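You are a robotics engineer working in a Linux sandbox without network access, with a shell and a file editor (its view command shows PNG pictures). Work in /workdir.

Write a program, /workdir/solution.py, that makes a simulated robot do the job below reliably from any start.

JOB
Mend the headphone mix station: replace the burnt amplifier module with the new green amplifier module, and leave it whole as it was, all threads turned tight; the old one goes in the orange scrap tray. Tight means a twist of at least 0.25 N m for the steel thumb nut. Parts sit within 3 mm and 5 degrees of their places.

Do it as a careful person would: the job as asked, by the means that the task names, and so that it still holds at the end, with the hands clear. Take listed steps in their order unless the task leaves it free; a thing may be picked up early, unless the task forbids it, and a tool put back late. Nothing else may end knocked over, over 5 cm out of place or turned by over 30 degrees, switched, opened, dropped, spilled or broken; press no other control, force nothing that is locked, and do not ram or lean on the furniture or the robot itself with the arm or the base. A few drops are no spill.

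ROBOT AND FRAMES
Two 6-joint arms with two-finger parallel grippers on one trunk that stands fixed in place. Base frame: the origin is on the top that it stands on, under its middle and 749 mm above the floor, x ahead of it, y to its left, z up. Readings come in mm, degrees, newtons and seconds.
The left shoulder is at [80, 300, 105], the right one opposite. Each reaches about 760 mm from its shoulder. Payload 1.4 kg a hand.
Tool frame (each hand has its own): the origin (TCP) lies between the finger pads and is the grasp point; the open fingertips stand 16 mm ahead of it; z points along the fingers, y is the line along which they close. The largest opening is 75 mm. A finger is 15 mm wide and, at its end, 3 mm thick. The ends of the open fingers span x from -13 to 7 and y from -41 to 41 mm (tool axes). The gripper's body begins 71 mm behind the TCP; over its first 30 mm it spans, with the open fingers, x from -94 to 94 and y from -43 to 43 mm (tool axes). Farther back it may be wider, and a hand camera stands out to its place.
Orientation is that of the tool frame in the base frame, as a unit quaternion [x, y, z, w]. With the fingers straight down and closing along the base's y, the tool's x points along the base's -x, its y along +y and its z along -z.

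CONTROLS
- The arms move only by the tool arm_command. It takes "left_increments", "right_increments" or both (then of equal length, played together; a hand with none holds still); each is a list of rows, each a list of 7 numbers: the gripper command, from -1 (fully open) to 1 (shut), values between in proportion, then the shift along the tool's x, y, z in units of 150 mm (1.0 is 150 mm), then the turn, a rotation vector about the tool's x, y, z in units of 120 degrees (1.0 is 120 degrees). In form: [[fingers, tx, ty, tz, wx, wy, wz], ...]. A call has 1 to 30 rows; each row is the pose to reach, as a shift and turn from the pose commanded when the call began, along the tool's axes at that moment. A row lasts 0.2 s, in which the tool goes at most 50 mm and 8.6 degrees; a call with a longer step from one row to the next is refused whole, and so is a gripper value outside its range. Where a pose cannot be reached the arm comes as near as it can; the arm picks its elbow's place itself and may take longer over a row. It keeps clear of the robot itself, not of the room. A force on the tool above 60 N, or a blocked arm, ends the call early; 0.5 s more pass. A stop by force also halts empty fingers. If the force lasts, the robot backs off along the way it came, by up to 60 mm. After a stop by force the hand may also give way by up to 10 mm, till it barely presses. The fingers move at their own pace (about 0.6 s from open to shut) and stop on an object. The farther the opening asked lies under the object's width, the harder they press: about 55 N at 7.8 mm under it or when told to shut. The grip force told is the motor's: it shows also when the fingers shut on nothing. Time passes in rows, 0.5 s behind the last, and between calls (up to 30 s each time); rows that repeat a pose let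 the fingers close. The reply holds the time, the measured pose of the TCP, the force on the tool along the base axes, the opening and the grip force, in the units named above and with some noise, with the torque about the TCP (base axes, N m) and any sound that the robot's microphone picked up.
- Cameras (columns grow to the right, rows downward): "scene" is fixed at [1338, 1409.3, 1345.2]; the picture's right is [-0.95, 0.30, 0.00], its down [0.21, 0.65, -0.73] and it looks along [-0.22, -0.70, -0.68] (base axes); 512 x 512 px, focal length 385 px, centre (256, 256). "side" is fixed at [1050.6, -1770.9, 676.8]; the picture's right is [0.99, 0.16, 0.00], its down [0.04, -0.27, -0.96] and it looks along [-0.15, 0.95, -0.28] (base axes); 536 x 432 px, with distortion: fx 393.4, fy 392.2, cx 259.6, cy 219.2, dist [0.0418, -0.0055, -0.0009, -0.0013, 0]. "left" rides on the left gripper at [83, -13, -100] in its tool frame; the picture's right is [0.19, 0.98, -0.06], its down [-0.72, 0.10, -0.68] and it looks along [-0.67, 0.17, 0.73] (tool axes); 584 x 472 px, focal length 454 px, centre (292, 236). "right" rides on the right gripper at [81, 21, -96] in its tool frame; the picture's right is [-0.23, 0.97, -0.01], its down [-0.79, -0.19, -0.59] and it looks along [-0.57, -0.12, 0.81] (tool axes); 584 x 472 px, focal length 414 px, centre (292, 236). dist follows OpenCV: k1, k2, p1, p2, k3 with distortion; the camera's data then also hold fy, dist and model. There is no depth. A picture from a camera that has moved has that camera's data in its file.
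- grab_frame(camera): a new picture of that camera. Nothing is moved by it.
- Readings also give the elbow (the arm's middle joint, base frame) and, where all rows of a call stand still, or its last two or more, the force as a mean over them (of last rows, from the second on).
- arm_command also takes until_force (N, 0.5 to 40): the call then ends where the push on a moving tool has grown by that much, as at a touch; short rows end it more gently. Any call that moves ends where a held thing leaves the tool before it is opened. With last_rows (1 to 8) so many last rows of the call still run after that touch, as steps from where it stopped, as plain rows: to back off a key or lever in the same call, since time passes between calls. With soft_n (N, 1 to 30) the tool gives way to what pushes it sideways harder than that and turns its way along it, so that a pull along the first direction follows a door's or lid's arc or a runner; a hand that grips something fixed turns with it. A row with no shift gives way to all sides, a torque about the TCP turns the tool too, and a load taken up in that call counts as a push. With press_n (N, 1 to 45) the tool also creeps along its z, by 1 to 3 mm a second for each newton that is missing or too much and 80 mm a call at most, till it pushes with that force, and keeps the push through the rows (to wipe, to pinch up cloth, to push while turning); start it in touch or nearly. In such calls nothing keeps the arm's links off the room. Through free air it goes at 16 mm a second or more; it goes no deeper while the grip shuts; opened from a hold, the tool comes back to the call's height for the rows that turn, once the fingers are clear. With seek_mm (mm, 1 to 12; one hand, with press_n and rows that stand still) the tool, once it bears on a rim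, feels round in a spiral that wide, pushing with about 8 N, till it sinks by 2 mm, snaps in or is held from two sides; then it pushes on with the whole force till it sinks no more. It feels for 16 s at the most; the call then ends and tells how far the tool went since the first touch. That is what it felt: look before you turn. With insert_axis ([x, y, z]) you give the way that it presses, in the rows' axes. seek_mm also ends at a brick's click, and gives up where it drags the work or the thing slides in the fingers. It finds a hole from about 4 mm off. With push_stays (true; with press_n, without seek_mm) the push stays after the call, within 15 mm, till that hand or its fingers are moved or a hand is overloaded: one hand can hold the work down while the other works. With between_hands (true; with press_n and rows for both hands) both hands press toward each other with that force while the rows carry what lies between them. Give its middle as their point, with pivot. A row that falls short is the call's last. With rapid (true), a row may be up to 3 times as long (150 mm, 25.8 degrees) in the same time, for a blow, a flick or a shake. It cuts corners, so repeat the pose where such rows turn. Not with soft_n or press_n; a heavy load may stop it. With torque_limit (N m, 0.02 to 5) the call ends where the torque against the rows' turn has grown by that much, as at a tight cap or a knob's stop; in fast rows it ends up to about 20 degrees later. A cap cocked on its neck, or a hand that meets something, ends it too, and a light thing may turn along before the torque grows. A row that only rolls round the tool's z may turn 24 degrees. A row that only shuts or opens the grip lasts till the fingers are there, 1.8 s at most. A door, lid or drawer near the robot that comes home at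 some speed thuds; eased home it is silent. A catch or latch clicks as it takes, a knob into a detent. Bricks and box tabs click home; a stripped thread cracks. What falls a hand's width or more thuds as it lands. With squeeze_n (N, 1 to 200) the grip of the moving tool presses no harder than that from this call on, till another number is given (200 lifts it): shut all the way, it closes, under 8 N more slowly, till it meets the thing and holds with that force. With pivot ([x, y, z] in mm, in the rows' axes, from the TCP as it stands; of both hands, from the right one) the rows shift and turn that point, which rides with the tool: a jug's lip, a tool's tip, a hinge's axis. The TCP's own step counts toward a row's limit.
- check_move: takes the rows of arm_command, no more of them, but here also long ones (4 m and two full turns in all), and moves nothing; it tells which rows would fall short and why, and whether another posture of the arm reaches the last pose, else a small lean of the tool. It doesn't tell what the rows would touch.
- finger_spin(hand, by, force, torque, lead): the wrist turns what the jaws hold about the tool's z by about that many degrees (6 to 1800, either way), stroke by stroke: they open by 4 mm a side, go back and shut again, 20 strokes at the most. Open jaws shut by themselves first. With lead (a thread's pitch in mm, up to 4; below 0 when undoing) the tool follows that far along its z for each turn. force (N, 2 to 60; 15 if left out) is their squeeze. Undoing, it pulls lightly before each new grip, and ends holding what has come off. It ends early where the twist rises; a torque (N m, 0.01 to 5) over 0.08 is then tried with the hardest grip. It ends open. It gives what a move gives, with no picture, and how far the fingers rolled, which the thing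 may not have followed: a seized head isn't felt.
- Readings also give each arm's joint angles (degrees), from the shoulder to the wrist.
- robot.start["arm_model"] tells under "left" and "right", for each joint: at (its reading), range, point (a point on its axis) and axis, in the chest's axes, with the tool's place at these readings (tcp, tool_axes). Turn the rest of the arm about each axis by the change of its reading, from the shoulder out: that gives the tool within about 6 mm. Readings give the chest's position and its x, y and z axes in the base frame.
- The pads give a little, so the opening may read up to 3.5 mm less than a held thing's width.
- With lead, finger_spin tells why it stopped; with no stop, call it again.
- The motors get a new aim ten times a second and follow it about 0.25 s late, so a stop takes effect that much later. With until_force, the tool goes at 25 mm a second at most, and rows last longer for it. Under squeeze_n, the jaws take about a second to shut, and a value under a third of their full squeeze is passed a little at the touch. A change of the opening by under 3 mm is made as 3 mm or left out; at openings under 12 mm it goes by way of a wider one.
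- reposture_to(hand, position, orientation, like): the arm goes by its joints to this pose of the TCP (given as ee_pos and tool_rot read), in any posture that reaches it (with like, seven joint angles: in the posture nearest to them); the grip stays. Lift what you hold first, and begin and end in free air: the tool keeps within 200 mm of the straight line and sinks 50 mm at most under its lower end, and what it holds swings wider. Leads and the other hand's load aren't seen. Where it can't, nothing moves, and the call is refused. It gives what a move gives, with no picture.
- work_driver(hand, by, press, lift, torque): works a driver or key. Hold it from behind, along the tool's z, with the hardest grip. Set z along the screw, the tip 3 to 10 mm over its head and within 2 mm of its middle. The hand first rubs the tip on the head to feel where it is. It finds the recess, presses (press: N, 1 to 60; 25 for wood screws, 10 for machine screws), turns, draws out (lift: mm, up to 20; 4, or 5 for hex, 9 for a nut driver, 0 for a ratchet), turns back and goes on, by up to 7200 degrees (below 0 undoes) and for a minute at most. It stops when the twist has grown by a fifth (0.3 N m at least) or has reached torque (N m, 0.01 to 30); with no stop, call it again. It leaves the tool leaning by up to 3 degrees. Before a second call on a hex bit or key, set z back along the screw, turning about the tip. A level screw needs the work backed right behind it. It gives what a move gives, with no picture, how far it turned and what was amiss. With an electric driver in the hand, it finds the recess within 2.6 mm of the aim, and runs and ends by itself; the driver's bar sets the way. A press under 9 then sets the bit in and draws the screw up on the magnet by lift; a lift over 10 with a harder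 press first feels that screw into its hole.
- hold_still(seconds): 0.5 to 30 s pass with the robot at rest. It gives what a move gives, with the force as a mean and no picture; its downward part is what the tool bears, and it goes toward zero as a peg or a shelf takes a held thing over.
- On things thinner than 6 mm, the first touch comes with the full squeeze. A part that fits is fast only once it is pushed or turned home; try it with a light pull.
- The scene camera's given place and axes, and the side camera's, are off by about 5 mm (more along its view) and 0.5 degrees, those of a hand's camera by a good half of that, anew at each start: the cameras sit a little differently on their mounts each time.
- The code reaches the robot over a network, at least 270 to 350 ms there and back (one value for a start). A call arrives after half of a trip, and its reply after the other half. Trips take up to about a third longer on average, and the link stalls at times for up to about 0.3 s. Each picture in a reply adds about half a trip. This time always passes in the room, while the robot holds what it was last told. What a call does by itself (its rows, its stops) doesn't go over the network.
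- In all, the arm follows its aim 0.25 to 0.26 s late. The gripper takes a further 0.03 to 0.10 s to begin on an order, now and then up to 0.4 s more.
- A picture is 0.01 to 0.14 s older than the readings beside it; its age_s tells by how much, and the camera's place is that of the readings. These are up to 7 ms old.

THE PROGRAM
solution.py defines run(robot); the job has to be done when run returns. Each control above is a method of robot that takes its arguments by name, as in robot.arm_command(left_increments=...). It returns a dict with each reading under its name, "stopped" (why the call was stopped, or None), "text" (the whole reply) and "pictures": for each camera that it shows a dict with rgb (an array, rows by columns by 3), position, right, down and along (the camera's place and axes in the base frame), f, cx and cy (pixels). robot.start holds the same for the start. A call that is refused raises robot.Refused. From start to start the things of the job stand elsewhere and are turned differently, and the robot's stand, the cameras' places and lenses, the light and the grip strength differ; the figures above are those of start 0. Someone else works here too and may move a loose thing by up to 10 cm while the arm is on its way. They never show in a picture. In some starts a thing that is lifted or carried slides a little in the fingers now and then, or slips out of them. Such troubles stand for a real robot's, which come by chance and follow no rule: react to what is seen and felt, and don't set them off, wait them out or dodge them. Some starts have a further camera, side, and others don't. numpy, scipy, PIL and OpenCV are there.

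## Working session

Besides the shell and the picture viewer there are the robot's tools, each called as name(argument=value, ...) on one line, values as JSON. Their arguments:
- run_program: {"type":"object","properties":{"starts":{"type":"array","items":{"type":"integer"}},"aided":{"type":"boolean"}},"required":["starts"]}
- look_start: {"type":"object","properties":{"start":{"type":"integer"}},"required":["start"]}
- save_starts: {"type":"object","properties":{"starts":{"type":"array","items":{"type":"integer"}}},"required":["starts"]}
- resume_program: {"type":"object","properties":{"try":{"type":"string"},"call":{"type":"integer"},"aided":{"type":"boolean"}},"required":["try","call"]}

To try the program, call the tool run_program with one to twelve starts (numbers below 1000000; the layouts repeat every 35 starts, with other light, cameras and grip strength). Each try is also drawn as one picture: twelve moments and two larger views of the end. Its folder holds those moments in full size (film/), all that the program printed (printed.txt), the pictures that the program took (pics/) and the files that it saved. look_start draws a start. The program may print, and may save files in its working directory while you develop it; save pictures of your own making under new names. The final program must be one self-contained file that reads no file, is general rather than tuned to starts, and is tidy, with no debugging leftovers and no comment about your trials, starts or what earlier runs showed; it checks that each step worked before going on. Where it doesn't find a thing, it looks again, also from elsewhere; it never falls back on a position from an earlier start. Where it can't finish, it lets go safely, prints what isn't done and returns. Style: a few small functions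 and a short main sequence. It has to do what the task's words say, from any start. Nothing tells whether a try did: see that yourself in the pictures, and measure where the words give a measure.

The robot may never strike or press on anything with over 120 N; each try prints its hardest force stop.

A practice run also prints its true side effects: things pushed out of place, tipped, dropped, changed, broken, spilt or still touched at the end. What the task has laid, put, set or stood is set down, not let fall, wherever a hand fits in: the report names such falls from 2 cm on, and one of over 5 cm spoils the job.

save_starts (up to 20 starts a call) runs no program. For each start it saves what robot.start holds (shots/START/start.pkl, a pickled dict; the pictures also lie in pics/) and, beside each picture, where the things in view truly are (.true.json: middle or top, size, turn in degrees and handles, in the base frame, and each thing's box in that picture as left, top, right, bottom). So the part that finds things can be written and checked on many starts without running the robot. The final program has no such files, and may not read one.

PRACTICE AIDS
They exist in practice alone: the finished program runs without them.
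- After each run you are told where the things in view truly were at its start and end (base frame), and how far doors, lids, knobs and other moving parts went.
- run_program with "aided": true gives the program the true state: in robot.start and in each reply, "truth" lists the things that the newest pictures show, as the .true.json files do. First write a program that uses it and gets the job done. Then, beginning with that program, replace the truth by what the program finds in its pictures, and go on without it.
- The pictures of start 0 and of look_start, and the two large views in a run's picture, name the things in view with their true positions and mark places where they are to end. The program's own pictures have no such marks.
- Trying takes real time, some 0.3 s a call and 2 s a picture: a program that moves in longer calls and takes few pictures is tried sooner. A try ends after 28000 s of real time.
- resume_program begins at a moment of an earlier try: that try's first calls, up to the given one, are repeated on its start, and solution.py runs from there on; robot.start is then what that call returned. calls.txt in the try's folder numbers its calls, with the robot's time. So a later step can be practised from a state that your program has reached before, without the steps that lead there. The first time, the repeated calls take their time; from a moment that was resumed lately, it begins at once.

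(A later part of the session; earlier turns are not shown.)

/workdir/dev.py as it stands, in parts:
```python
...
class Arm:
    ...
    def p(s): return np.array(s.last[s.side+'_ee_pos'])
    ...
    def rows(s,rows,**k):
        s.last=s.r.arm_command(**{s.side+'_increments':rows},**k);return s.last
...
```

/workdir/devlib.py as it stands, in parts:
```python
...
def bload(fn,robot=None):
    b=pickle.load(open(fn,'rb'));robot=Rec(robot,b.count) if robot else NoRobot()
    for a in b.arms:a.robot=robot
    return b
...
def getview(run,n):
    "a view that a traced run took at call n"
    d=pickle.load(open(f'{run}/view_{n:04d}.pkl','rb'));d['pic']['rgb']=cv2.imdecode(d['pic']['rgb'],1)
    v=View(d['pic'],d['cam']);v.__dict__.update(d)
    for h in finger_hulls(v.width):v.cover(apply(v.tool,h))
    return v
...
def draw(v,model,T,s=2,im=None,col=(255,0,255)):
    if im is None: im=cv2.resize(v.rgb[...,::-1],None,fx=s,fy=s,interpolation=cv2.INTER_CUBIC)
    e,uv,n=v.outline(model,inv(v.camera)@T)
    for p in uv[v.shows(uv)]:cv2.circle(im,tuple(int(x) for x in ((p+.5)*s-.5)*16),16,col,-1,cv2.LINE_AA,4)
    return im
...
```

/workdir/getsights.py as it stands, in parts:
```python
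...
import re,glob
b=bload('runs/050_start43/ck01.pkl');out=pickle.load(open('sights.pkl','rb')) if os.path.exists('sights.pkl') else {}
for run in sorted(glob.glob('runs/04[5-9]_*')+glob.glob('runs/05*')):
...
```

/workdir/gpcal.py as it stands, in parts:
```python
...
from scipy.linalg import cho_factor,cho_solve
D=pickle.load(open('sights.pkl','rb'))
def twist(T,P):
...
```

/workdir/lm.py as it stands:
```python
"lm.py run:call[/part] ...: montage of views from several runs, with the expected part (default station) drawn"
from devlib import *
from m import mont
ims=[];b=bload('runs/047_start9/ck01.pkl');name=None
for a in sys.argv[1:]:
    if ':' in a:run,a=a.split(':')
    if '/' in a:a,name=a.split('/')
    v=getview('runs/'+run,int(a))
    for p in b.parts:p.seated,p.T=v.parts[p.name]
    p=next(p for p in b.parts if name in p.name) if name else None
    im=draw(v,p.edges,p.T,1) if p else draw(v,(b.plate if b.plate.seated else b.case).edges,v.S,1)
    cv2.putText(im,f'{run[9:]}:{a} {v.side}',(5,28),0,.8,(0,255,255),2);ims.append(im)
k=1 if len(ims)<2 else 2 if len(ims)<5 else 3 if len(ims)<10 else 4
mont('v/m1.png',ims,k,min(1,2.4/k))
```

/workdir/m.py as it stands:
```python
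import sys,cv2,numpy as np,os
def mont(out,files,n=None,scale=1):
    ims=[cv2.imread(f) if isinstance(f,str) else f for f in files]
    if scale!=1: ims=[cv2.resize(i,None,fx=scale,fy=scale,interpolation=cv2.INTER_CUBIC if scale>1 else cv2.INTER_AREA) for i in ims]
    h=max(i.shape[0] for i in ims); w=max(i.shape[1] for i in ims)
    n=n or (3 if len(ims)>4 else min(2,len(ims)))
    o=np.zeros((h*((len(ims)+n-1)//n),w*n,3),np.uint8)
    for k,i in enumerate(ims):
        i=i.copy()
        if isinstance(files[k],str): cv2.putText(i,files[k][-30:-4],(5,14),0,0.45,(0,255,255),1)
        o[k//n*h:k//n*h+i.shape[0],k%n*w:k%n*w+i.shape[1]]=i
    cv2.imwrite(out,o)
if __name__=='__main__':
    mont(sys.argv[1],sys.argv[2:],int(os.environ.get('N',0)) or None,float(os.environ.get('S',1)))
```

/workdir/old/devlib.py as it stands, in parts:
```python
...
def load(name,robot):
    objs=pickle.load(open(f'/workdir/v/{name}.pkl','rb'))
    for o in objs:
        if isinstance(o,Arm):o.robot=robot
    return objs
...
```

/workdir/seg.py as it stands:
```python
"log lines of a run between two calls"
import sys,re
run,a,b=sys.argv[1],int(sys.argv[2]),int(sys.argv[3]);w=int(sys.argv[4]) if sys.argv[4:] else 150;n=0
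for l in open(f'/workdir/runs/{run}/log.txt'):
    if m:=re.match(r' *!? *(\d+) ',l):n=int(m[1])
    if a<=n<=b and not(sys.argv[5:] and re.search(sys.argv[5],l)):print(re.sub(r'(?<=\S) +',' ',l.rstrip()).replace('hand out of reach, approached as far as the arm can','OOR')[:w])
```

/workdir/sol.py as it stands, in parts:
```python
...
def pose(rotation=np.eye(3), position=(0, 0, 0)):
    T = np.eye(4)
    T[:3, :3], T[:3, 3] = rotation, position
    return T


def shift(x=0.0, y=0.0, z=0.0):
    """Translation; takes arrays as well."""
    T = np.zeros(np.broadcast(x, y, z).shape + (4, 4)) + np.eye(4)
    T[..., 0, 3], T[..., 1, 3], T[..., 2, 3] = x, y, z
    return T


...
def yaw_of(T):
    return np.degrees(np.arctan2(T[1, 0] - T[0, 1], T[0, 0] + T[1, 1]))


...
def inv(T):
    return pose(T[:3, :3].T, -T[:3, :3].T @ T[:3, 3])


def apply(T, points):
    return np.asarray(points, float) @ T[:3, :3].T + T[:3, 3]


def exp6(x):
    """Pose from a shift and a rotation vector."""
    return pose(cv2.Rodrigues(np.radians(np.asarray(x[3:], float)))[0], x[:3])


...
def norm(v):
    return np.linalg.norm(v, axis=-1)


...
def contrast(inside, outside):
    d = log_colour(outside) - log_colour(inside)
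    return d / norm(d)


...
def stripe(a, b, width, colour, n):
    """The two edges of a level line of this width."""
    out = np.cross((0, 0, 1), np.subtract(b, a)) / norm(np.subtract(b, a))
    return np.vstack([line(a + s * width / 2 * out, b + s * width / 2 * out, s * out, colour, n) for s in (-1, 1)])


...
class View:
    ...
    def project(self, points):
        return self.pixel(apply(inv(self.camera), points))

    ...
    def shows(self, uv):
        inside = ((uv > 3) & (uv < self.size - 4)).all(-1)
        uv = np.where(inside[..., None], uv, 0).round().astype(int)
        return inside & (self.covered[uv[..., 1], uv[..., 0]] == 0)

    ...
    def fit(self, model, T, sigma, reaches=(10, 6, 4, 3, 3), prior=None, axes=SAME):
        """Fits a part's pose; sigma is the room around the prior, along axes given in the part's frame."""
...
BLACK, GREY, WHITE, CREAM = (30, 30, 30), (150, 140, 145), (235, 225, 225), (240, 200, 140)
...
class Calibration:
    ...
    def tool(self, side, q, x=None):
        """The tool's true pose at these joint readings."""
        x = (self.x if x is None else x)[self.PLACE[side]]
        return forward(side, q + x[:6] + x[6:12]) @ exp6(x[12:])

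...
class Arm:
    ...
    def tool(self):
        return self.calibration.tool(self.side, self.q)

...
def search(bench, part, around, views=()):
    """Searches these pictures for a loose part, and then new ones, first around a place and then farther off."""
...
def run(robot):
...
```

```bash
cd /workdir && python seg.py 050_start79 794 905 170 'sight|track|locate|trim' | cut -c1-190
```

```text
  794 seat_error right left thumb nut = [ 0.12 -1.74]
== 13 screw the right thumb nut tight
794 t1426 > screw_on right thumb nut
 794 t1426 > start_thread right thumb nut
  794 t1426 > fetch right thumb nut
   794 t1426 > pick_up right thumb nut
    794 plan_pick right thumb nut = right (0.0 0.0 20.5 y0.0 t180.0)
    794 t1426 > take right right thumb nut (0.0 0.0 20.5 y0.0 t180.0)
     796 anchor left = False [-0.18 -0.18 0.05 -0.14 -0.04 -0.09]
     801 anchor right = False [ 0.03 -0.05 -0.1 -0.05 -0.35 -0.02]
     810 check_hand right = M0.90/36 (169.3 -620.6 -4.2 y68.3 t0.9) [ 0.4 0.61 19.82 0.04 -0.24 -149.76] w24.5
    813 check_hand right = M0.97/39 (168.3 -619.2 15.6 y68.2 t1.1) [ 0.4 0.61 19.82 0.04 -0.24 -149.76] w24.5
   813 pick_up right thumb nut = right
  813 fetch right thumb nut = right
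  813 plan_turning right thumb nut right -0.01 = right -0.01 330 540
   818 check_hand right = M1.00/39 (340.8 -292.6 60.6 y-75.6 t0.2) [ 0.65 0.33 19.82 -0.02 -0.28 -180. ] w24.5
   821 check_hand right = M0.95/37 (339.9 -292.1 49.3 y-75.5 t1.1) [ 0.65 0.33 19.82 -0.02 -0.28 -180. ] w24.5
   823 check_hand right = M0.95/37 (340.8 -291.6 49.8 y-75.4 t1.3) [ 0.65 0.33 19.82 -0.02 -0.28 -180. ] w24.5
  824 touch_down right 0 = (339.5 -291.9 38.1 y-75.5 t0.0) F[-1.6 -0.4 4.3] w23.0 seat[-0.81 -0.97 5.27 -0.38 0.35 0.05]
  825 stroke right right thumb nut 540 330 10 = F[-0.9 0.1 2.6] w23.0 seat[ 2.29 -0.46 4.7 -0.87 -0.86 150.25] j6 0.70
  826 push right -4 [ -5.58 0.83 118.32 60.7 1.69 99.8 ] = F[ 1.1 -0.2 -3.4] w23.0 seat[ 1.45 -2.65 6.26 -0.85 -0.66 150.34]
  827 push right 0 [ -5.58 0.83 118.32 60.7 1.69 99.8 ] = F[-1.5 2.1 -0.3] w23.0 seat[ 0.98 -1.99 5.33 -1.05 -0.66 150.48]
 827 start_thread right thumb nut = right 330 540 cpu2
 828 stroke right right thumb nut 330 540 23 = F[3.3 0.7 0.6] w36.4 seat[-1.75 0.54 5.54 0.25 0.1 0.21] j6 -0.49
 831 stroke right right thumb nut 540 330 14 = F[-0.4 -0.3 1.3] w24.5 seat[ 0.74 -2.44 4.43 -1.1 0.29 150.58] j6 0.65
 832 stroke right right thumb nut 330 540 23 = F[3.1 0.5 0.5] w36.4 seat[-0.04 0.47 5.39 0.24 -0. -0.23] j6 -0.65
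 834 stroke right right thumb nut 540 330 14 = F[ 0.5 -0.4 1.2] w24.5 seat[ 0.2 -1.51 4.34 -0.47 0.11 150.69] j6 0.93
 835 stroke right right thumb nut 330 540 23 = F[3.9 0.2 1.8] w36.4 seat[ 1.15 1.25 3.91 0.35 -0.01 -0.01] j6 -0.19
 837 stroke right right thumb nut 540 330 14 = F[5.8 0. 1.1] w23.0 seat[ -1.48 -0.87 3.09 0.05 0.29 150.5 ] j6 0.60
 838 stroke right right thumb nut 330 540 23 = F[4. 0.9 1. ] w36.4 seat[ 0.3 0.83 4.24 0.11 0.07 -0.2 ] j6 -0.51
 840 stroke right right thumb nut 540 330 14 = F[ 5.4 -0.8 1.2] w24.5 seat[ -0.76 -1.28 3.29 0.03 -0.14 150.41] j6 0.71
 841 stroke right right thumb nut 330 540 23 = F[ 3.6 -1.1 0.8] w36.4 seat[-0.21 -0.07 3.54 0.1 0.01 -0.17] j6 -0.61
 843 stroke right right thumb nut 540 330 14 = F[0.3 0.5 1.3] w24.5 seat[ -0.63 -1.09 3.16 -0.15 -0.38 150.25] j6 0.47
 844 stroke right right thumb nut 330 540 23 = F[-0.5 -0.4 -0.6] w36.4 seat[ 0.19 -0.22 2.44 0.19 -0.04 -0.07] j6 -0.46
 846 stroke right right thumb nut 540 330 14 = F[2.3 1.4 1.3] w23.4 seat[ -1.04 -1.06 1.88 0.2 0.28 150.82] j6 1.13
 847 stroke right right thumb nut 330 540 23 = F[5. 1.3 0.3] w36.4 seat[ 0.56 0.36 1.6 0.01 0.09 -0.18] j6 -0.42
 849 stroke right right thumb nut 540 330 14 = F[2.7 1.1 0.1] w24.5 seat[ -1.8 -0.7 1.01 0.07 0.08 150.41] j6 0.46
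 850 stroke right right thumb nut 330 540 23 = F[5.1 1.3 0. ] w36.7 seat[-0.35 0.73 0.94 0.31 0.06 0.07] j6 -0.37
 852 stroke right right thumb nut 540 330 14 = F[ 2.3 -0.6 -0.1] w24.5 seat[ -1.4 -1.13 0.08 0.17 0.57 150.63] j6 0.82
 853 stroke right right thumb nut 330 540 23 = F[-0.6 0.3 -1.5] w36.4 seat[-0.27 0.18 0.29 0.26 0.02 0.13] j6 -0.30
 855 stroke right right thumb nut 540 330 14 = F[5.4 0. 0.7] w23.4 seat[ -0.66 -0.72 -0.61 0.04 -0.02 150.41] j6 0.66
 855 t1583 > let_go right
 859 t1588 > tighten right thumb nut
  859 plan_hold right thumb nut = right (0.0 0.0 20.5 y90.0 t180.0) (-92.5 -12.2 16.1 y41.2 t140.7) 66.81 cpu5
  859 t1588 > take right right thumb nut (-0.0 0.0 20.5 y156.8 t180.0)
   873 check_hand right = M0.95/35 (339.3 -292.0 38.3 y-75.3 t0.1) [ 0.64 0.05 20.75 -0.14 0.45 156.88] w23.4
  882 push left 26 [-72.2 28.41 89.71 41.8 -34.3 -71.4 ] 0 0 15.80 = F[-0.3 4. 25. ] w0.0 (-99.9 -10.8 5.5 y80.5 t38.1)
  883 stroke right right thumb nut 156.81 90.00 3 = F[-3.6 0.5 0.2] w23.0 seat[ -0.49 -1.99 -0.24 -0.53 -0.39 -66.77] j6 0.35
  884 stroke right right thumb nut 90.00 156.81 23 = F[5.7 1.9 0.6] w36.0 seat[ 0.51 0.5 1.02 -0.07 0.05 -0.32] j6 -0.54
  886 stroke right right thumb nut 156.81 90.00 3 = F[-4.3 -0.5 0. ] w24.8 seat[ 0.23 -3.17 0.48 -0.84 -0.72 -66.17] j6 0.87
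  887 stroke right right thumb nut 90.00 156.81 23 = F[3. 0.9 1.4] w36.7 seat[ 0.92 0.67 0.73 0.14 -0.37 -0.12] j6 -0.53
  889 stroke right right thumb nut 156.81 90.00 3 = F[-0.8 1.1 1.4] w23.0 seat[ -0.05 -2.7 0.23 -0.84 -0.59 -66.59] j6 0.46
  890 stroke right right thumb nut 90.00 156.81 23 = F[ 1.8 1. -0.3] w36.0 seat[ 1.11 2.54 0.54 -0.12 -0.2 -0.31] j6 -0.61
  894 stroke right right thumb nut 156.81 90.00 3 = F[-1.1 -0.5 1.1] w23.8 seat[ 0.28 -0.56 0.1 -0.25 -0.21 -65.95] j6 1.11
  895 stroke right right thumb nut 90.00 156.81 23 = F[ 5.1 -0.6 1. ] w36.7 seat[-0.03 1.52 0.36 0.27 -0.11 -0.17] j6 -0.60
   ! 897 ['stopped in row 8 (right hand): the torque grew by the amount asked; the commanded pose is now the measured one']
  897 stroke right right thumb nut 156.81 90.00 3 = F[1.2 0.3 0.9] w24.5 seat[ 0.07 -1.39 0.59 -0.45 -0.06 -3.44] j6 0.00
  898 push left 0 [-72.2 28.41 89.71 41.8 -34.3 -71.4 ] 0 0 15.80 = F[-0.5 1. 0.8] w0.0 (-92.2 -8.8 16.8 y81.9 t39.7)
  900 t1676 > let_go right
```

```bash
cd /workdir && python seg.py 050_start79 900 1107 170 'sight|track|locate|trim|check_hand| 23 = ' | cut -c1-150 | awk '{$1=$1};1' | sed 's/right thumb nut//' | head -90; python lm.py 050_start79:896/right 905/right 1107/right 1098/right
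```

```text
900 t1676 > let_go right
906 anchor left = False [ 0.02 0.2 -0.21 -0.07 0.12 0.13]
909 anchor right = False [-0.07 0. -0.27 0.07 -0.04 0. ]
912 seat_error right  = [ 3.32 -1.17]
912 t1692 > unscrew 
912 plan_turning  left right 0 -12 12 = right 0 330 540
912 t1692 > take right  (0.0 0.0 20.5 y0.0 t180.0)
924 push right -4 [ -5.91 2.55 117.38 61.64 1.11 99.71] = F[-1.5 1. -7. ] w24.8 seat[-2.59 -1.03 2.13 0.39 1.15 0.59]
925 push right 0 [ -5.91 2.55 117.38 61.64 1.11 99.71] = F[-2.7 -0.1 -2.8] w24.8 seat[-2.63 -0.24 1.62 0.5 1.01 0.62]
926 stroke right  330 540 14 = F[ 5.4 0.3 -0.2] w24.8 seat[ 0. -0.65 2.53 -0.36 -0.26 -149.49] j6 -0.29
927 push right -4 [ 11.12 2.47 116.97 61.2 -0.4 -93.3 ] = F[ 0.2 -2.1 -5.6] w24.8 seat[ 0.1 -2. 2.9 -0.3 -0.61 -149.54]
928 push right 0 [ 11.12 2.47 116.97 61.2 -0.4 -93.3 ] = F[ 0.1 -0.7 -0.9] w24.8 seat[ 0.08 -0.88 2.2 -0.28 -0.34 -149.56]
932 stroke right  330 540 14 = F[4.2 2.6 1.5] w23.0 seat[ 0.57 -0.83 4.14 -0.48 0.01 -150.41] j6 -0.36
933 push right -4 [ 10.59 2.65 116.32 62.07 -0.5 -93.51] = F[ 0.3 -0.6 -6. ] w23.0 seat[ 0.41 -1.59 4.51 -0.42 -0.26 -150.43]
934 push right 0 [ 10.59 2.65 116.32 62.07 -0.5 -93.51] = F[0.7 0.4 0.7] w23.0 seat[ 0.8 -0.48 4.14 -0.42 0.07 -150.44]
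939 stroke right  330 540 14 = F[ 4.5 1.4 -0.4] w24.5 seat[ 0.34 -0.85 3.4 -0.28 -0.26 -150.53] j6 -0.67
940 push right -4 [ 10.83 2.8 116.31 62.01 -0.32 -93.2 ] = F[ 1. -0.7 -3.7] w24.5 seat[ 0.43 -1.45 3.88 -0.16 -0.46 -150.47]
941 push right 0 [ 10.83 2.8 116.31 62.01 -0.32 -93.2 ] = F[-2.3 -0.9 -1.5] w24.5 seat[ 0.02 -0.91 3.29 -0.3 -0.35 -150.44]
945 stroke right  330 540 14 = F[5.9 1.7 1.9] w24.5 seat[ 0.68 -0.01 6.58 0.14 0.34 -150.2 ] j6 -0.39
946 push right -4 [ 10.88 2.27 116.16 62.19 -0.18 -93.5 ] = F[ 1.6 -1.3 -6. ] w24.5 seat[ 0.83 -0.98 6.87 0. 0.06 -150.27]
947 push right 0 [ 10.88 2.27 116.16 62.19 -0.18 -93.5 ] = F[ 1.4 -1.5 -1.6] w24.5 seat[ 0.22 -0.03 6.49 -0.03 0.34 -150.2 ]
951 stroke right  330 540 14 = F[5.3 1.2 0.3] w23.0 seat[ 0.64 -0.09 6.68 -0.22 -0.14 -150.38] j6 -0.47
952 push right -4 [ 10.74 2.67 115.7 62.73 -0.32 -93.4 ] = F[ 2. -0.9 -5.7] w23.0 seat[ 0.36 -0.94 7.16 -0.13 -0.41 -150.23]
953 push right 0 [ 10.74 2.67 115.7 62.73 -0.32 -93.4 ] = F[-2.6 0.6 -1.7] w23.0 seat[ 0.81 -0.12 6.37 -0.09 -0.27 -150.32]
957 stroke right  330 540 14 = F[6.8 1.4 0.8] w24.5 seat[ 0.12 -1.46 5.9 -1. -0.34 -150.08] j6 -0.22
958 push right -4 [ 10.45 2.79 115.65 62.87 -0.77 -94.4 ] = F[ 0. -0.3 -6.3] w24.5 seat[ -1.18 -2.3 6.29 -1.15 -0.65 -149.75]
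959 push right 0 [ 10.45 2.79 115.65 62.87 -0.77 -94.4 ] = F[ 1.4 0.2 -0.4] w24.5 seat[ -0.14 -1.18 5.72 -1.02 -0.28 -149.85]
962 stroke right  330 540 14 = F[1.1 1.2 0.2] w24.5 seat[ 0.81 -0.78 7.53 -0.03 -0.35 -150.61] j6 -0.89
963 push right -4 [ 10.83 2.72 115.51 62.89 -0.12 -93.3 ] = F[-0.2 -1.5 -7.7] w24.5 seat[ 0.64 -1.64 7.99 0.14 -0.75 -150.45]
964 push right 0 [ 10.83 2.72 115.51 62.89 -0.12 -93.3 ] = F[3.4 0.1 0.6] w24.5 seat[ 0.5 -0.42 7.53 0.07 -0.28 -150.51]
968 stroke right  330 540 14 = F[4.2 1.3 1.3] w23.0 seat[ -2.02 -0.14 7.44 -0.53 -0.24 -149.98] j6 -0.59
969 push right -4 [ 11.11 2.71 115.46 63.05 -0.51 -93.49] = F[ 0.7 -0.8 -6.6] w23.0 seat[ -1.89 -1.32 7.92 -0.51 -0.55 -150.06]
970 push right 0 [ 11.11 2.71 115.46 63.05 -0.51 -93.49] = F[-2.5 0.4 -1.3] w23.0 seat[ -1.85 -0.59 7.23 -0.73 -0.41 -150.07]
974 stroke right  330 540 14 = F[1.5 1.9 1.2] w24.5 seat[ 1.45 -0.95 7.4 -0.12 -0.68 -150.35] j6 -0.54
975 push right -4 [ 10.68 2.92 115.34 63.12 -0.09 -93.6 ] = F[ 0.6 -1.1 -7. ] w24.5 seat[ 1.19 -1.74 8.27 0.02 -0.97 -150.3 ]
976 push right 0 [ 10.68 2.92 115.34 63.12 -0.09 -93.6 ] = F[-0.4 -1. -2. ] w24.5 seat[ 1.47 -0.57 7.28 -0.02 -0.66 -150.39]
981 stroke right  330 540 14 = F[5.3 0.4 0.3] w24.5 seat[ -2.05 -0.58 7.13 -1.05 -0.41 -150.6 ] j6 -0.89
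982 push right -4 [ 10.9 2.99 115.18 63.2 -0.8 -93.1 ] = F[-0.1 -1.3 -4. ] w24.5 seat[ -2.43 -1.67 7.31 -1.03 -0.71 -150.39]
983 push right 0 [ 10.9 2.99 115.18 63.2 -0.8 -93.1 ] = F[-4.2 0.1 -0.2] w24.5 seat[ -1.61 -1.17 6.92 -1.3 -0.64 -150.58]
987 stroke right  330 540 14 = F[3.6 0.2 0.6] w23.0 seat[ -1.31 -0.61 6.86 -0.87 -0.23 -150.41] j6 -0.41
988 push right -4 [ 10.82 2.85 115.39 62.93 -0.71 -93.39] = F[-0.5 -1.4 -2.7] w23.0 seat[ -1.33 0.16 13.01 -0.71 0.07 -150.56]
989 push right -7 [ 10.82 2.85 115.39 62.93 -0.71 -93.39] = F[ 0.1 -0.4 -3.2] w23.0 seat[ -1.34 -0.17 16.71 -0.69 0.13 -150.67]
992 unscrew  = M0.92/34 (341.2 -292.5 68.6 y134.1 t0.8) cpu3
992 x tighten: the  jams
992 x screw_on: the  jams
992 t1853 > recover
994 t1856 > park right
994 plan_spot right  (0.3 -0.5 21.0 y-63.2 t178.8) = (170.5 -619.3 -5.3 y68.5 t0.0) 295.33
997 t1862 > set_down right (170.5 -619.3 -5.3 y68.5 t0.0)
999 t1865 > let_go right
1003 t1869 > find_station
1008 t1880 > screw_on 
1008 t1880 > start_thread 
1008 t1880 > fetch 
1008 t1880 > pick_up 
1008 plan_pick  = right (0.0 0.0 20.5 y0.0 t180.0)
1008 t1880 > take right  (0.0 0.0 20.5 y0.0 t180.0)
1023 pick_up  = right
1023 fetch  = right
1023 plan_turning  right 0.18 = right 0.18 325 535
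1041 touch_down right 0 = (342.4 -293.3 37.9 y-75.2 t0.0) F[-2.8 1.2 2.1] w24.5 seat[-0.28 -0.19 4.78 -0.41 0.08 -0.06]
1042 stroke right  490 325 10 = F[ 1.9 -0.8 3.5] w24.5 seat[ -0.07 -0.69 4.28 -0.03 0. -163.97] j6 1.15
1043 push right -4 [ -5.82 1.07 118.29 61.22 1.21 103.4 ] = F[ 1.6 2.2 -5.8] w24.5 seat[ 0.09 -1.44 4.97 -0.41 -0.03 -164.11]
1044 push right 0 [ -5.82 1.07 118.29 61.22 1.21 103.4 ] = F[ 0.5 0.9 -3.5] w24.5 seat[ 0.62 -0.96 4.76 -0.12 0.04 -163.88]
1044 start_thread  = right 325 535 cpu2
1047 stroke right  535 325 14 = F[ 1.8 -0.5 -0.4] w24.5 seat[ -0.85 -0.07 5.71 0.54 0.28 151.12] j6 1.26
1052 stroke right  535 325 14 = F[-0.2 -0.2 -0.2] w23.4 seat[ -1.45 -0.17 4.85 0.16 0.29 150.84] j6 0.81
1055 stroke right  535 325 14 = F[-0.6 0.2 -0.2] w24.5 seat[ -2.11 -0.13 4.34 0.17 0.15 151.05] j6 0.93
1058 stroke right  535 325 14 = F[ 2.5 -0.2 0.1] w24.1 seat[ -0.16 -0.93 2.65 0. 0.45 150.92] j6 1.11
1061 stroke right  535 325 14 = F[ 3.7 -0.2 1.2] w23.4 seat[ -1.83 0.05 2.32 0.13 0.18 151.09] j6 0.98
1064 stroke right  535 325 14 = F[3.1 0.2 0.2] w24.8 seat[ -0.85 0.07 2.14 0.25 0.21 150.6 ] j6 0.75
1067 stroke right  535 325 14 = F[2.3 0.3 1.2] w23.4 seat[ -1.34 0.18 1.76 0.21 0.2 150.89] j6 0.87
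1070 stroke right  535 325 14 = F[ 1. -0.1 0.6] w24.5 seat[ -1.6 0.44 0.73 0.26 0.33 151.01] j6 0.98
1073 stroke right  535 325 14 = F[ 4.5 0.2 -0.1] w24.5 seat[ -0.2 -0.63 0.58 0.25 0.05 150.65] j6 0.97
1076 stroke right  535 458.80 14 = F[-2.1 0.2 -0.5] w23.4 seat[ 0.56 -3.28 0.38 -0.45 -0.54 -75.49] j6 0.83
1076 t2046 > let_go right
1080 t2050 > tighten 
1080 plan_hold  = right (-0.0 -0.0 20.5 y75.0 t180.0) (-77.2 -7.4 16.4 y28.2 t158.0) 66.12 cpu6
1080 t2050 > take right  (0.0 -0.0 20.5 y141.1 t180.0)
1098 push left 26 [-66.69 35.16 76. 51.67 7.9 66.61] 0 0 15.80 = F[ 0.1 -1.2 25.1] w0.0 (-85.9 -7.2 4.9 y-59.4 t19.6)
! 1099 ['stopped in row 14 (right hand): the torque grew by the amount asked; the commanded pose is now the measured one']
1099 stroke right  141.12 75.00 3 = F[ 2.3 -1.5 1. ] w23.0 seat[ -0.36 -1.5 0.14 -0.69 -0.58 -28.85] j6 0.00
1100 push left 0 [-66.69 35.16 76. 51.67 7.9 66.61] 0 0 15.80 = F[ 2.9 -5.1 3. ] w0.0 (-78.7 -4.7 16.0 y-59.7 t21.9)
1102 t2091 > let_go right
1107 seat_error right  = [-1.43 0.18]
== 14 put the red knob back
1107 t2095 > push_home red knob
1107 t2095 > fetch red knob
1107 t2095 > pick_up red knob
1107 plan_pick red knob = right (0.0 0.0 21.5 y0.0 t180.0)Traceback (most recent call last):
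  File "/workdir/lm.py", line 8, in <module>
    v=getview('runs/'+run,int(a))
  File "/workdir/devlib.py", line 44, in getview
    d=pickle.load(open(f'{run}/view_{n:04d}.pkl','rb'));d['pic']['rgb']=cv2.imdecode(d['pic']['rgb'],1)
                  ~~~~^^^^^^^^^^^^^^^^^^^^^^^^^^^^^^^^
FileNotFoundError: [Errno 2] No such file or directory: 'runs/050_start79/view_1098.pkl'
```

```bash
cd /workdir && python seg.py 050_start79 900 912 170; ls runs/050_start79/view_09[01]*; python lm.py 050_start79:904/right 912/right 1107/right 050_start131:959/right
```

```text
  900 t1676 > let_go right
   905 sight right 0.94/288 [ 1.23 -1.15 0.75 -0.41 0.01 -0.34] moved [ 0.14 0.01 -0.02]
   906 anchor left = False [ 0.02 0.2 -0.21 -0.07 0.12 0.13]
   909 anchor right = False [-0.07 0. -0.27 0.07 -0.04 0. ]
   912 sight right 0.99/315 [-0.16 -0.92 1.43 0.22 -0.11 0.31] moved [ 0.08 -0.09 0.05]
  912 seat_error right right thumb nut = [ 3.32 -1.17]
  912 t1692 > unscrew right thumb nut
   912 plan_turning right thumb nut left right 0 -12 12 = right 0 330 540
   912 t1692 > take right right thumb nut (0.0 0.0 20.5 y0.0 t180.0)
runs/050_start79/view_0905.pkl
runs/050_start79/view_0912.pkl
runs/050_start79/view_0918.pklTraceback (most recent call last):
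  File "/workdir/lm.py", line 8, in <module>
    v=getview('runs/'+run,int(a))
  File "/workdir/devlib.py", line 44, in getview
    d=pickle.load(open(f'{run}/view_{n:04d}.pkl','rb'));d['pic']['rgb']=cv2.imdecode(d['pic']['rgb'],1)
                  ~~~~^^^^^^^^^^^^^^^^^^^^^^^^^^^^^^^^
FileNotFoundError: [Errno 2] No such file or directory: 'runs/050_start79/view_0904.pkl'
```

```bash
cd /workdir && python lm.py 050_start79:905/right 912/right 1107/right 050_start131:959/right
```

```text
(no output)
```

View /workdir/v/m1.png

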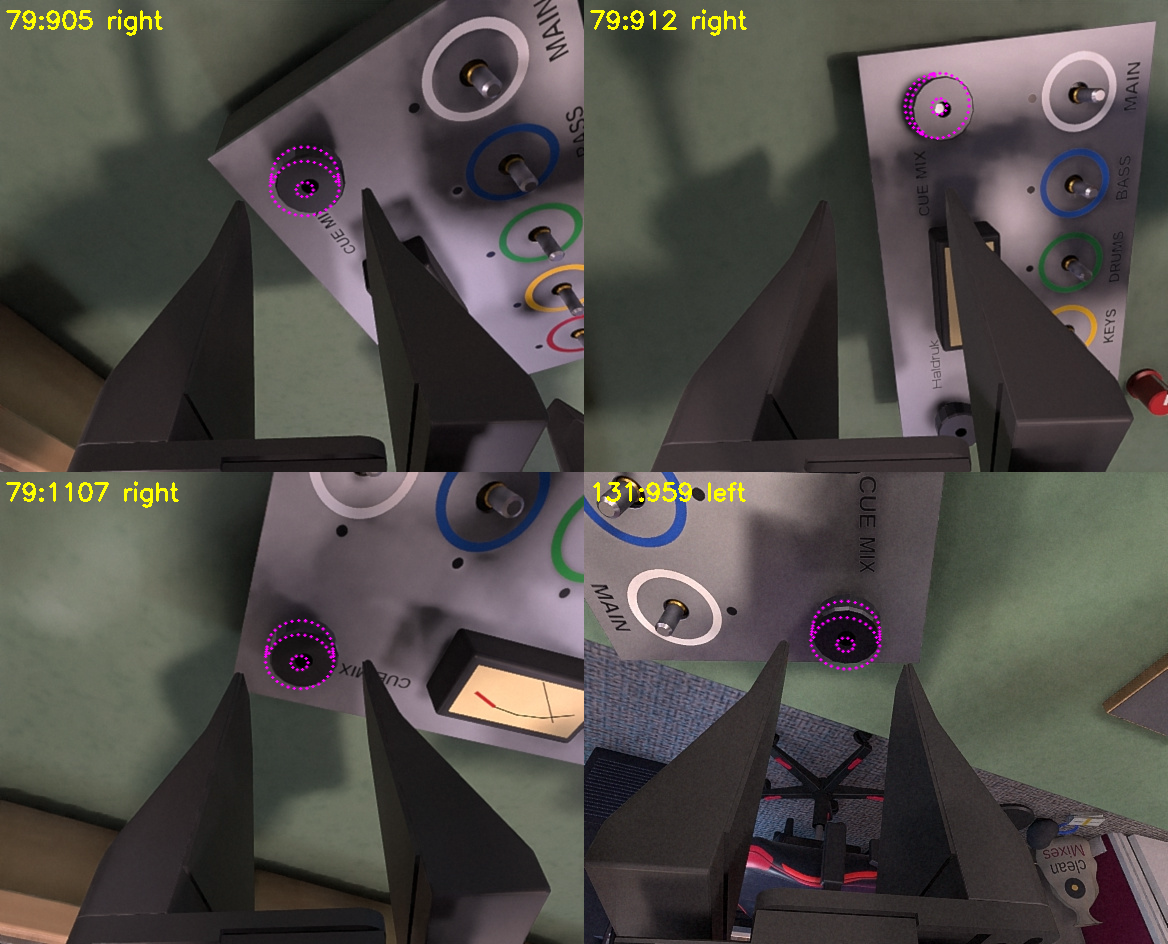

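```bash
cd /workdir && python seg.py 050_start154 1111 1196 170 'sight|locate|>|fetch|pick_up' | awk '{$1=$1};1' | cut -c1-170
```

```text
1111 seat_error right yellow knob = [ 0.28 -1.91]
== 16 put the green knob back
1111 plan_pick green knob = right (-2.2 0.6 22.5 y-15.0 t168.0)
1115 track green knob (214.1 127.8 -0.9 y92.9 t0.3) = M0.77/56 (215.7 130.6 -3.8 y94.2 t0.4)
1115 detect_near green knob (214.1 127.8 -0.9 y92.9 t0.3) = M0.77/56 (215.6 130.6 -3.7 y93.6 t0.9)
1119 track green knob (215.7 130.6 -3.8 y94.2 t0.4) = M0.71/52 (214.9 130.1 -4.0 y93.7 t1.0)
1119 detect_near green knob (215.7 130.6 -3.8 y94.2 t0.4) = M0.71/52 (214.9 130.1 -4.0 y93.7 t1.0)
1123 check_hand right = M1.00/31 (214.3 131.0 -2.8 y94.0 t1.2) [ -1.82 0.65 22.16 -1.97 -11.88 -14.91] w19.6
1126 check_hand right = M0.97/30 (215.5 131.7 33.8 y93.9 t1.5) [ -1.82 0.64 22.16 -1.97 -11.88 -14.91] w19.6
1129 check_hand right = M0.90/28 (438.5 -43.4 75.6 y51.6 t1.0) [ -1.47 0.54 22.15 -2.02 -11.5 -14.94] w19.6
1131 check_hand right = M0.90/28 (439.2 -46.4 55.7 y51.4 t0.7) [ -1.47 0.54 22.15 -2.02 -11.5 -14.94] w19.6
1132 trim right (438.0 -48.0 50.9 y51.2 t0.0) 0.29 = True [ 0.86 1.13 3.62 0.1 -0.37 0.16]
1133 check_hand right = M0.94/29 (437.7 -46.7 54.5 y51.4 t0.4) [ -1.47 0.54 22.15 -2.02 -11.5 -14.94] w19.6
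1134 trim right (437.9 -48.1 50.9 y51.2 t0.0) 0.31 = True [ 0.76 0.68 3.82 0.08 -0.34 0.13]
1135 check_hand right = M0.90/28 (437.8 -47.1 54.7 y51.4 t0.4) [ -1.47 0.54 22.15 -2.02 -11.5 -14.94] w19.6
1136 trim right (437.8 -48.2 50.9 y51.2 t0.0) 0.33 = True [-0.28 -1.1 4.22 -0.41 -0.12 0.1 ]
1137 check_hand right = M0.90/28 (438.4 -49.1 55.1 y51.3 t0.4) [ -1.47 0.54 22.15 -2.02 -11.5 -14.94] w19.6
1138 trim right (437.7 -48.3 50.9 y51.2 t0.0) 0.35 = True [ 0.17 -0.26 3.7 0.03 -0.24 0.05]
1139 check_hand right = M0.94/29 (438.0 -48.3 54.6 y51.2 t0.2) [ -1.47 0.54 22.15 -2.02 -11.5 -14.94] w19.6
1140 trim right (437.6 -48.3 50.9 y51.2 t0.0) 0.37 = True [-0.52 -0.39 2.7 0.05 -0.07 0.02]
1141 check_hand right = M0.90/28 (437.6 -48.9 53.6 y51.2 t0.1) [ -1.47 0.54 22.15 -2.02 -11.5 -14.94] w19.6
1142 trim right (437.6 -48.3 50.9 y51.2 t0.0) 0.39 = True [-0.62 -0.09 2.61 0.15 -0.04 0.04]
1143 check_hand right = M0.94/29 (437.3 -48.8 53.5 y51.2 t0.2) [ -1.47 0.54 22.15 -2.02 -11.5 -14.94] w19.6
1144 trim right (437.6 -48.3 50.9 y51.2 t0.0) 0.41 = True [ 1.2 -1.24 3.23 -0.04 -0.51 -0.01]
1145 check_hand right = M0.90/28 (439.3 -48.1 54.2 y51.2 t0.5) [ -1.47 0.54 22.15 -2.02 -11.5 -14.94] w19.6
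1146 trim right (437.6 -48.3 50.9 y51.2 t0.0) 0.43 = True [ 0.08 -1.1 1.93 0.07 -0.24 -0.05]
1147 check_hand right = M0.94/29 (438.5 -49.0 52.9 y51.1 t0.3) [ -1.47 0.54 22.15 -2.02 -11.5 -14.94] w19.6
1151 check_hand right = M0.87/27 (438.4 -48.1 56.8 y51.4 t0.9) [ -1.47 0.54 22.15 -2.02 -11.5 -14.94] w19.6
1152 trim right (437.5 -48.3 51.0 y51.2 t0.0) 0.47 = True [ 1.45 -1.05 8.43 -0.15 -1.2 0.09]
1153 check_hand right = M0.90/28 (439.2 -47.8 59.4 y51.3 t1.2) [ -1.47 0.54 22.15 -2.02 -11.5 -14.94] w19.6
1154 trim right (437.4 -48.3 50.9 y51.2 t0.0) 0.49 = True [ 0.17 -0.48 7.26 -0.05 -0.81 0.02]
1155 check_hand right = M0.87/27 (437.9 -48.5 58.2 y51.2 t0.8) [ -1.47 0.54 22.15 -2.02 -11.5 -14.94] w19.6
1155 trim right (437.4 -48.3 51.0 y51.2 t0.0) 0.51 = False [ 0.17 -0.54 7.4 -0.06 -0.83 0.08]
1156 touch_down right 0 <function seat_in_view at 0x7f = (437.4 -48.3 36.6 y51.2 t0.0) F[-3.9 -2.9 -1. ] w19.6 seat[-0.89 -0.12 12.23 0.23 0.2 0.1 ]
! 1157 ['heard: snap']
1157 push right 22 [35.97 41.22 62.19 64.73 1.11 0.1 ] = F[ 3.1 2.2 23.4] w19.6 seat[-1.93 1.76 -6.41 1.03 1.44 0.29]
1158 push right 0 [35.97 41.22 62.19 64.73 1.11 0.1 ] = F[-3.3 -2.7 -0.1] w19.6 seat[ 0.71 -1.01 -0.67 0.52 0.2 0.19]
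1158 enter right 22 = [35.97 41.22 62.19 64.73 1.11 0.1 ] cpu2
1163 seat_error right green knob = [ 0.61 -4.17]
== 17 put the blue knob back
1163 plan_pick blue knob = right (-4.6 0.0 23.0 y0.0 t155.0)
1167 track blue knob (339.1 100.8 -3.5 y54.5 t0.8) = M0.88/65 (340.2 101.8 -5.6 y54.1 t0.9)
1171 track blue knob (340.2 101.8 -5.6 y54.1 t0.9) = M0.90/66 (340.6 101.9 -5.2 y57.8 t1.4)
1175 check_hand right = M1.00/33 (340.2 102.6 -4.2 y57.6 t1.7) [ -5.05 0.23 21.78 -0.14 -24.79 0.16] w19.6
1178 check_hand right = M0.97/32 (339.5 101.7 29.4 y57.7 t1.5) [ -5.05 0.23 21.78 -0.14 -24.79 0.16] w19.6
1181 check_hand right = M0.94/31 (463.9 -11.5 78.5 y51.4 t0.6) [ -5.05 0.23 21.78 -0.14 -24.79 0.16] w19.6
1185 check_hand right = M0.88/29 (464.5 -15.1 56.8 y51.2 t0.8) [ -5.05 0.23 21.78 -0.14 -24.79 0.16] w19.6
1186 trim right (463.8 -15.6 51.1 y51.1 t0.0) 0.29 = True [-0.16 0.65 1.94 -0.02 -0.44 0.24]
1187 check_hand right = M0.79/26 (463.2 -15.4 53.0 y51.3 t0.4) [ -5.05 0.23 21.78 -0.14 -24.79 0.16] w19.6
1190 check_hand right = M0.85/28 (463.5 -15.3 55.4 y51.2 t0.5) [ -5.05 0.23 21.78 -0.14 -24.79 0.16] w19.6
1191 trim right (463.7 -15.6 51.1 y51.1 t0.0) 0.33 = True [ 0.06 -0.71 4.32 -0.09 -0.61 0.04]
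1192 check_hand right = M0.85/28 (464.3 -15.9 55.4 y51.1 t0.6) [ -5.05 0.23 21.77 -0.14 -24.79 0.16] w19.6
1192 trim right (463.8 -15.6 51.1 y51.1 t0.0) 0.35 = False [ 0.15 -0.2 4.19 -0.08 -0.59 0.11]
1193 touch_down right 0 <function seat_in_view at 0x7f = (463.8 -15.6 36.7 y51.1 t0.0) F[-1. -1. 1.1] w19.6 seat[-0.25 -0.6 11.62 0.11 0.08 0.05]
! 1194 ['heard: snap']
1194 push right 22 [ 35.98 36.95 70.95 47.87 -5.89 -13.4 ] = F[-1. -1.1 22.7] w19.6 seat[-4.47 2.12 -7.05 0.7 1.77 0.3 ]
1195 push right 0 [ 35.98 36.95 70.95 47.87 -5.89 -13.4 ] = F[1.3 0.8 1.5] w19.6 seat[ 1.3 -0.31 0.07 0.31 -0.14 0.24]
1195 enter right 22 = [ 35.98 36.95 70.95 47.87 -5.89 -13.4 ]
```

```bash
cd /workdir && cat > zoom.py <<'E'
"zoom.py run:call/part ...: enlarged crops around a part"
from devlib import *
from m import mont
ims=[];b=bload('runs/050_start43/ck01.pkl')
for a in sys.argv[1:]:
    if ':' in a:run,a=a.split(':')
    if '/' in a:a,name=a.split('/')
    v=getview('runs/'+run,int(a));p=next(p for p in b.parts if name in p.name);T=v.parts[p.name][1]
    u=v.project(apply(T,p.patch[0]));im=draw(v,p.edges,T,3);im=cv2.getRectSubPix(im,(390,390),tuple(map(float,3*u)))
    cv2.putText(im,f'{run[9:]}:{a}',(5,22),0,.7,(0,255,255),2);ims.append(im)
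mont('v/m1.png',ims,min(4,len(ims)) if len(ims)!=6 else 3,1)
E
python zoom.py 050_start154:1119/green 1155 1163 1167/blue 1171 1192
```

```text
(no output)
```

View /workdir/v/m1.png

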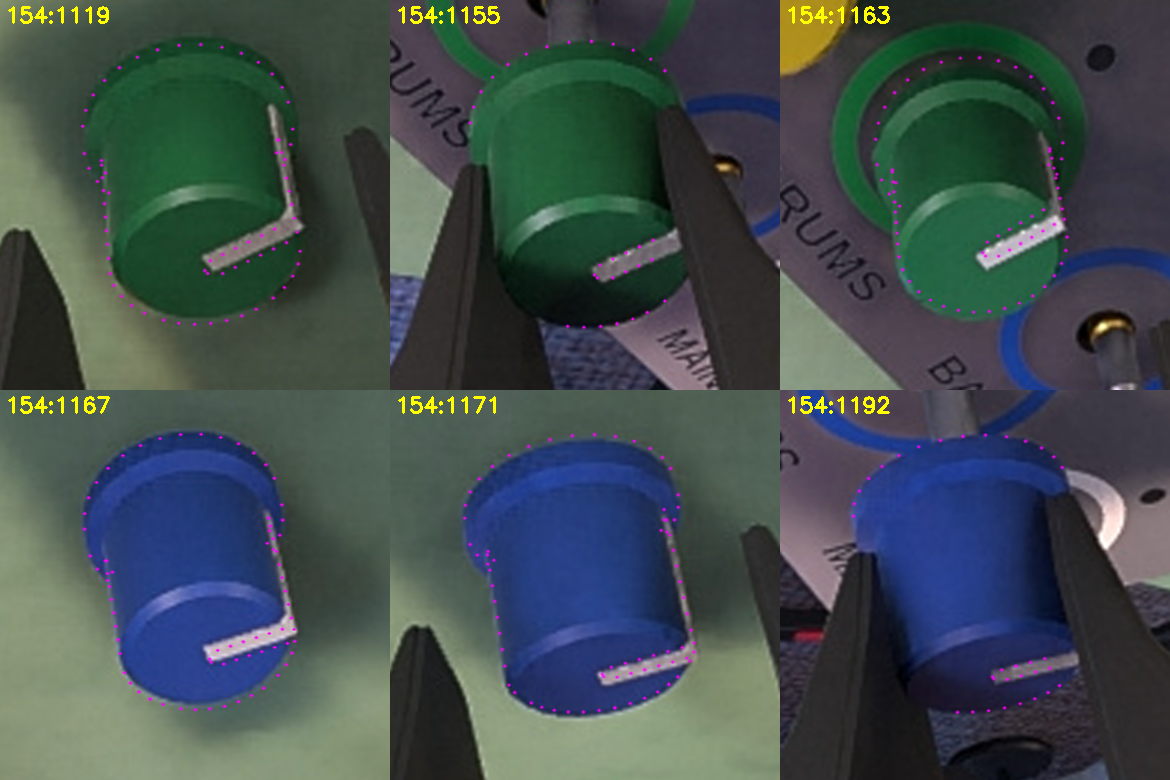

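```bash
cd /workdir && cat > x.py <<'E'
from devlib import *
D=pickle.load(open('sights.pkl','rb'));b=bload('runs/050_start43/ck01.pkl');rows=[]
def pointer(k,n=16):
    paint, width = (BLACK, 2.2) if k.colour[1] > 150 else (WHITE, 2.6)
    e=stripe((0,1,22.5),(0,9.5,22.5),width,contrast(paint,k.colour),n);return lambda eye:e
for run,L in D.items():
    for s in L:
        if not 90<s['n']<300:continue
        v=getview(run,s['n']);S=v.tool@s['O']
        for k in b.knobs:
            if not v.parts[k.name][0]:continue
            T=S@k.home;d=apply(inv(T),v.camera[:3,3])-(0,0,22)
            if norm(d)>190 or not v.shows(v.project(apply(T,[(0,0,22),(0,6,22)]))).all():continue
            T0=T@exp6(np.random.normal(0,[.3,.3,.5,0,0,2]))
            m=v.fit(k.edges,T0,[10,10,10,1,1,10],(8,5,4,3,3))
            m2=v.fit(pointer(k),m.T,[1,1,.01,.01,.01,10],(4,3,3))
            m3=v.fit(pointer(k),pose(T0[:3,:3],apply(m.T,(0,0,22)))@shift(z=-22),[1,1,.01,.01,.01,10],(4,3,3))
            if m2.count:rows.append([b.knobs.index(k),norm(d),np.degrees(np.arcsin(d[2]/norm(d))),*[yaw_of(inv(T)@x.T) for x in(m,m2,m3)],m2.count,np.sqrt(np.linalg.inv(m2.information)[5,5])])
R=np.array(rows);print(len(R))
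for k in range(5):
    r=R[R[:,0]==k];print(k,len(r),r[:,3:6].mean(0),r[:,3:6].std(0),np.percentile(abs(r[:,3:6]),[50,90,100],0).T.ravel())
print(R[np.argsort(-abs(R[:,5]))[:12]])
E
OMP_NUM_THREADS=1 python x.py
```

```text
325
0 27 [-0.21  0.08  0.05] [0.67 0.52 0.52] [0.33 1.11 2.49 0.14 0.85 1.81 0.19 0.83 1.95]
1 68 [0.27 0.29 0.17] [2.6  2.1  1.57] [ 0.43  3.49 13.18  0.15  0.7  11.07  0.13  0.78  8.47]
2 81 [0.39 0.49 0.13] [2.53 3.33 1.44] [ 0.33  1.04 20.32  0.17  1.08 26.01  0.18  0.82 12.04]
3 74 [-0.11  0.16  0.04] [1.47 1.91 1.4 ] [ 0.28  0.96 10.63  0.18  1.17 11.08  0.15  1.09  8.46]
4 75 [0.47 0.31 0.28] [1.87 1.93 1.3 ] [ 0.64  2.91 10.17  0.29  1.22 13.85  0.19  0.74 10.76]
[[  2.   166.88  13.56   2.86  13.15  12.04  16.     6.79]
 [  4.   150.23  -3.21   0.1   13.85  10.76  16.     7.07]
 [  1.   173.12  19.14  13.18  11.07   8.47  18.     5.54]
 [  3.   154.19  41.25 -10.63 -11.08  -8.46   4.     5.4 ]
 [  1.   189.84  30.     9.81  10.58   7.5    7.     5.6 ]
 [  1.   180.72  48.37  -4.79  -7.16  -4.14  16.     5.52]
 [  3.   170.87  32.34   4.95   6.45   4.11   2.     7.36]
 [  3.   170.14  -2.83   1.97   5.79   3.97  10.     9.77]
 [  3.   142.04   1.63  -0.91   7.61   3.9   16.     8.16]
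 [  3.   169.44  11.57  -0.01  -2.26  -3.35  16.     3.05]
 [  1.   128.67  17.7    6.66   3.26   2.92  32.     3.41]
 [  2.   189.55   8.56  -1.57   0.41   2.79  32.     6.14]]
```

```bash
cd /workdir && cat > x.py <<'E'
from devlib import *
import re
D=pickle.load(open('sights.pkl','rb'));b=bload('runs/050_start43/ck01.pkl');rows=[]
def pointer(k,n=16):
    paint, width = (BLACK, 2.2) if k.colour[1] > 150 else (WHITE, 2.6)
    e=stripe((0,1,22.5),(0,9.5,22.5),width,contrast(paint,k.colour),n);return lambda eye:e
for run,L in D.items():
    if not re.search('050|049_start48',run):continue
    print(run)
    for k in b.knobs:
        H=[];E=[]
        for s in L:
            if s['n']<900:continue
            v=getview(run,s['n']);S=v.tool@s['O']
            if not v.parts[k.name][0] and v.held!=k.name:continue
            T=S@k.home if v.parts[k.name][0] else v.parts[k.name][1]
            m=v.fit(pointer(k),T,[2,2,.01,.01,.01,10],(8,5,3,3))
            if m.count>14 and (sd:=np.sqrt(np.linalg.inv(m.information)[5,5]))<4:(E if v.parts[k.name][0] else H).append('%.1f(%.1f)'%(yaw_of(inv(T)@m.T),sd))
        print(' ',k.name,*H[:2],*H[-2:],'|',*E[:5],*E[-2:])
E
OMP_NUM_THREADS=1 python x.py
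```

```text
runs/049_start48
  red knob -1.8(2.0) -1.8(2.0) | -0.8(1.5) -0.6(1.4) -0.7(1.3) -0.6(1.3) -0.5(1.3) -1.9(3.9) -2.4(3.2)
  yellow knob -0.4(1.6) -0.5(1.6) -0.4(1.6) -0.4(1.6) | 0.3(1.7) -13.4(3.6) -1.1(2.7) -1.6(2.7) -1.2(2.7) -0.7(1.8) -0.6(1.8)
  green knob -2.4(2.4) -0.0(2.1) -0.2(2.1) -0.1(2.1) | -1.3(1.9) -0.6(1.7) -0.8(1.6) -0.8(1.6) -0.8(1.6) -1.0(1.8) -0.8(1.8)
  blue knob 0.2(1.3) 0.1(1.3) 0.1(1.3) 0.1(1.3) | -0.1(1.6) -0.1(1.7) -0.0(1.6) -0.1(1.6) -0.0(1.6) -0.0(1.6) -0.2(1.7)
  white knob -0.0(1.4) -0.0(1.4) -0.0(1.4) -0.0(1.4) | -0.2(1.7) -0.2(1.7)
runs/050_start131
  red knob 0.5(1.3) 0.4(1.4) 0.4(1.4) 0.3(1.4) | -0.2(1.4) -0.2(1.5) -0.1(1.4) -0.1(1.4) -0.3(1.4) -0.3(1.6) -0.1(1.7)
  yellow knob -0.4(1.1) -0.4(1.1) -0.4(1.1) -0.4(1.1) | -0.5(1.4) -0.5(1.5) -0.4(1.4) -0.5(1.4) -0.5(1.4) -0.4(1.7) -0.2(1.7)
  green knob -0.2(1.1) -0.2(1.1) -0.2(1.2) -0.2(1.1) | -0.4(1.4) -0.5(1.5) -0.4(1.5) -0.5(1.5) -0.4(1.5) -0.5(1.5)
  blue knob -0.2(1.2) -0.2(1.2) -0.2(1.2) -0.2(1.2) | 0.2(1.4) 0.2(1.1) 0.8(1.0) -0.3(1.0) -0.3(1.0) 0.3(1.1) -0.3(1.2)
  white knob -0.6(2.6) -0.5(2.6) -0.5(2.6) -0.5(2.6) | -1.2(1.8) -1.2(1.8)
runs/050_start154
  red knob -0.5(1.7) -0.5(1.7) -0.6(1.7) -0.6(1.7) | -1.1(1.6) -1.1(1.5) -1.0(1.4) -0.9(1.4) -0.8(1.4) -1.5(2.9) -1.3(3.1)
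  yellow knob -0.3(1.3) 0.0(1.3) 0.4(1.3) 0.2(1.3) | -0.1(1.6) -0.0(1.1) -0.2(1.1) 0.0(1.1) 0.0(1.1) -0.5(2.8) -0.4(2.6)
  green knob -0.9(2.5) -1.3(2.6) -1.3(2.7) -1.4(2.7) | -3.9(1.8) -3.8(1.4) -4.0(1.4) -3.6(1.4) -3.8(1.4) -3.7(0.9) -3.4(1.0)
  blue knob 1.6(2.3) 0.2(1.6) 0.2(1.5) 0.1(1.6) | -4.5(2.4) -4.5(1.8) -4.2(2.1) 0.5(1.7) -0.1(2.4) -0.5(1.4) 0.2(1.4)
  white knob 0.5(3.2) 0.3(3.2) 0.3(3.2) -0.0(3.2) | -0.5(2.2) -0.5(2.2)
runs/050_start43
  red knob |
  yellow knob |
  green knob |
  blue knob |
  white knob |
runs/050_start79
  red knob 0.1(1.8) 0.5(1.8) 0.3(1.8) 0.6(1.8) | 0.4(1.7) -0.4(3.6) 0.7(1.4) -0.4(3.6) 0.7(1.4)
  yellow knob -1.1(2.0) -0.0(2.0) -0.0(2.0) -0.1(2.1) | -0.5(1.8) 0.5(1.9) 0.2(1.3) 0.1(1.1) 0.1(1.1) -0.1(1.0) -0.3(1.1)
  green knob 0.1(1.6) 0.0(1.6) 0.0(1.6) 0.0(1.6) | 0.2(1.7) -0.1(1.3) -0.4(1.2) -0.2(1.2) -0.2(1.2) -0.3(1.2) -0.2(1.3)
  blue knob 0.2(1.5) 0.1(1.5) 0.2(1.5) 0.3(1.5) | 0.4(1.7) 0.3(1.3) 0.4(1.2) 0.4(1.2) 0.4(1.3) 0.4(1.2) 0.4(1.3)
  white knob 0.4(2.2) -0.0(2.2) -0.0(2.2) -0.1(2.2) | 1.5(1.8) 1.5(1.8)
```

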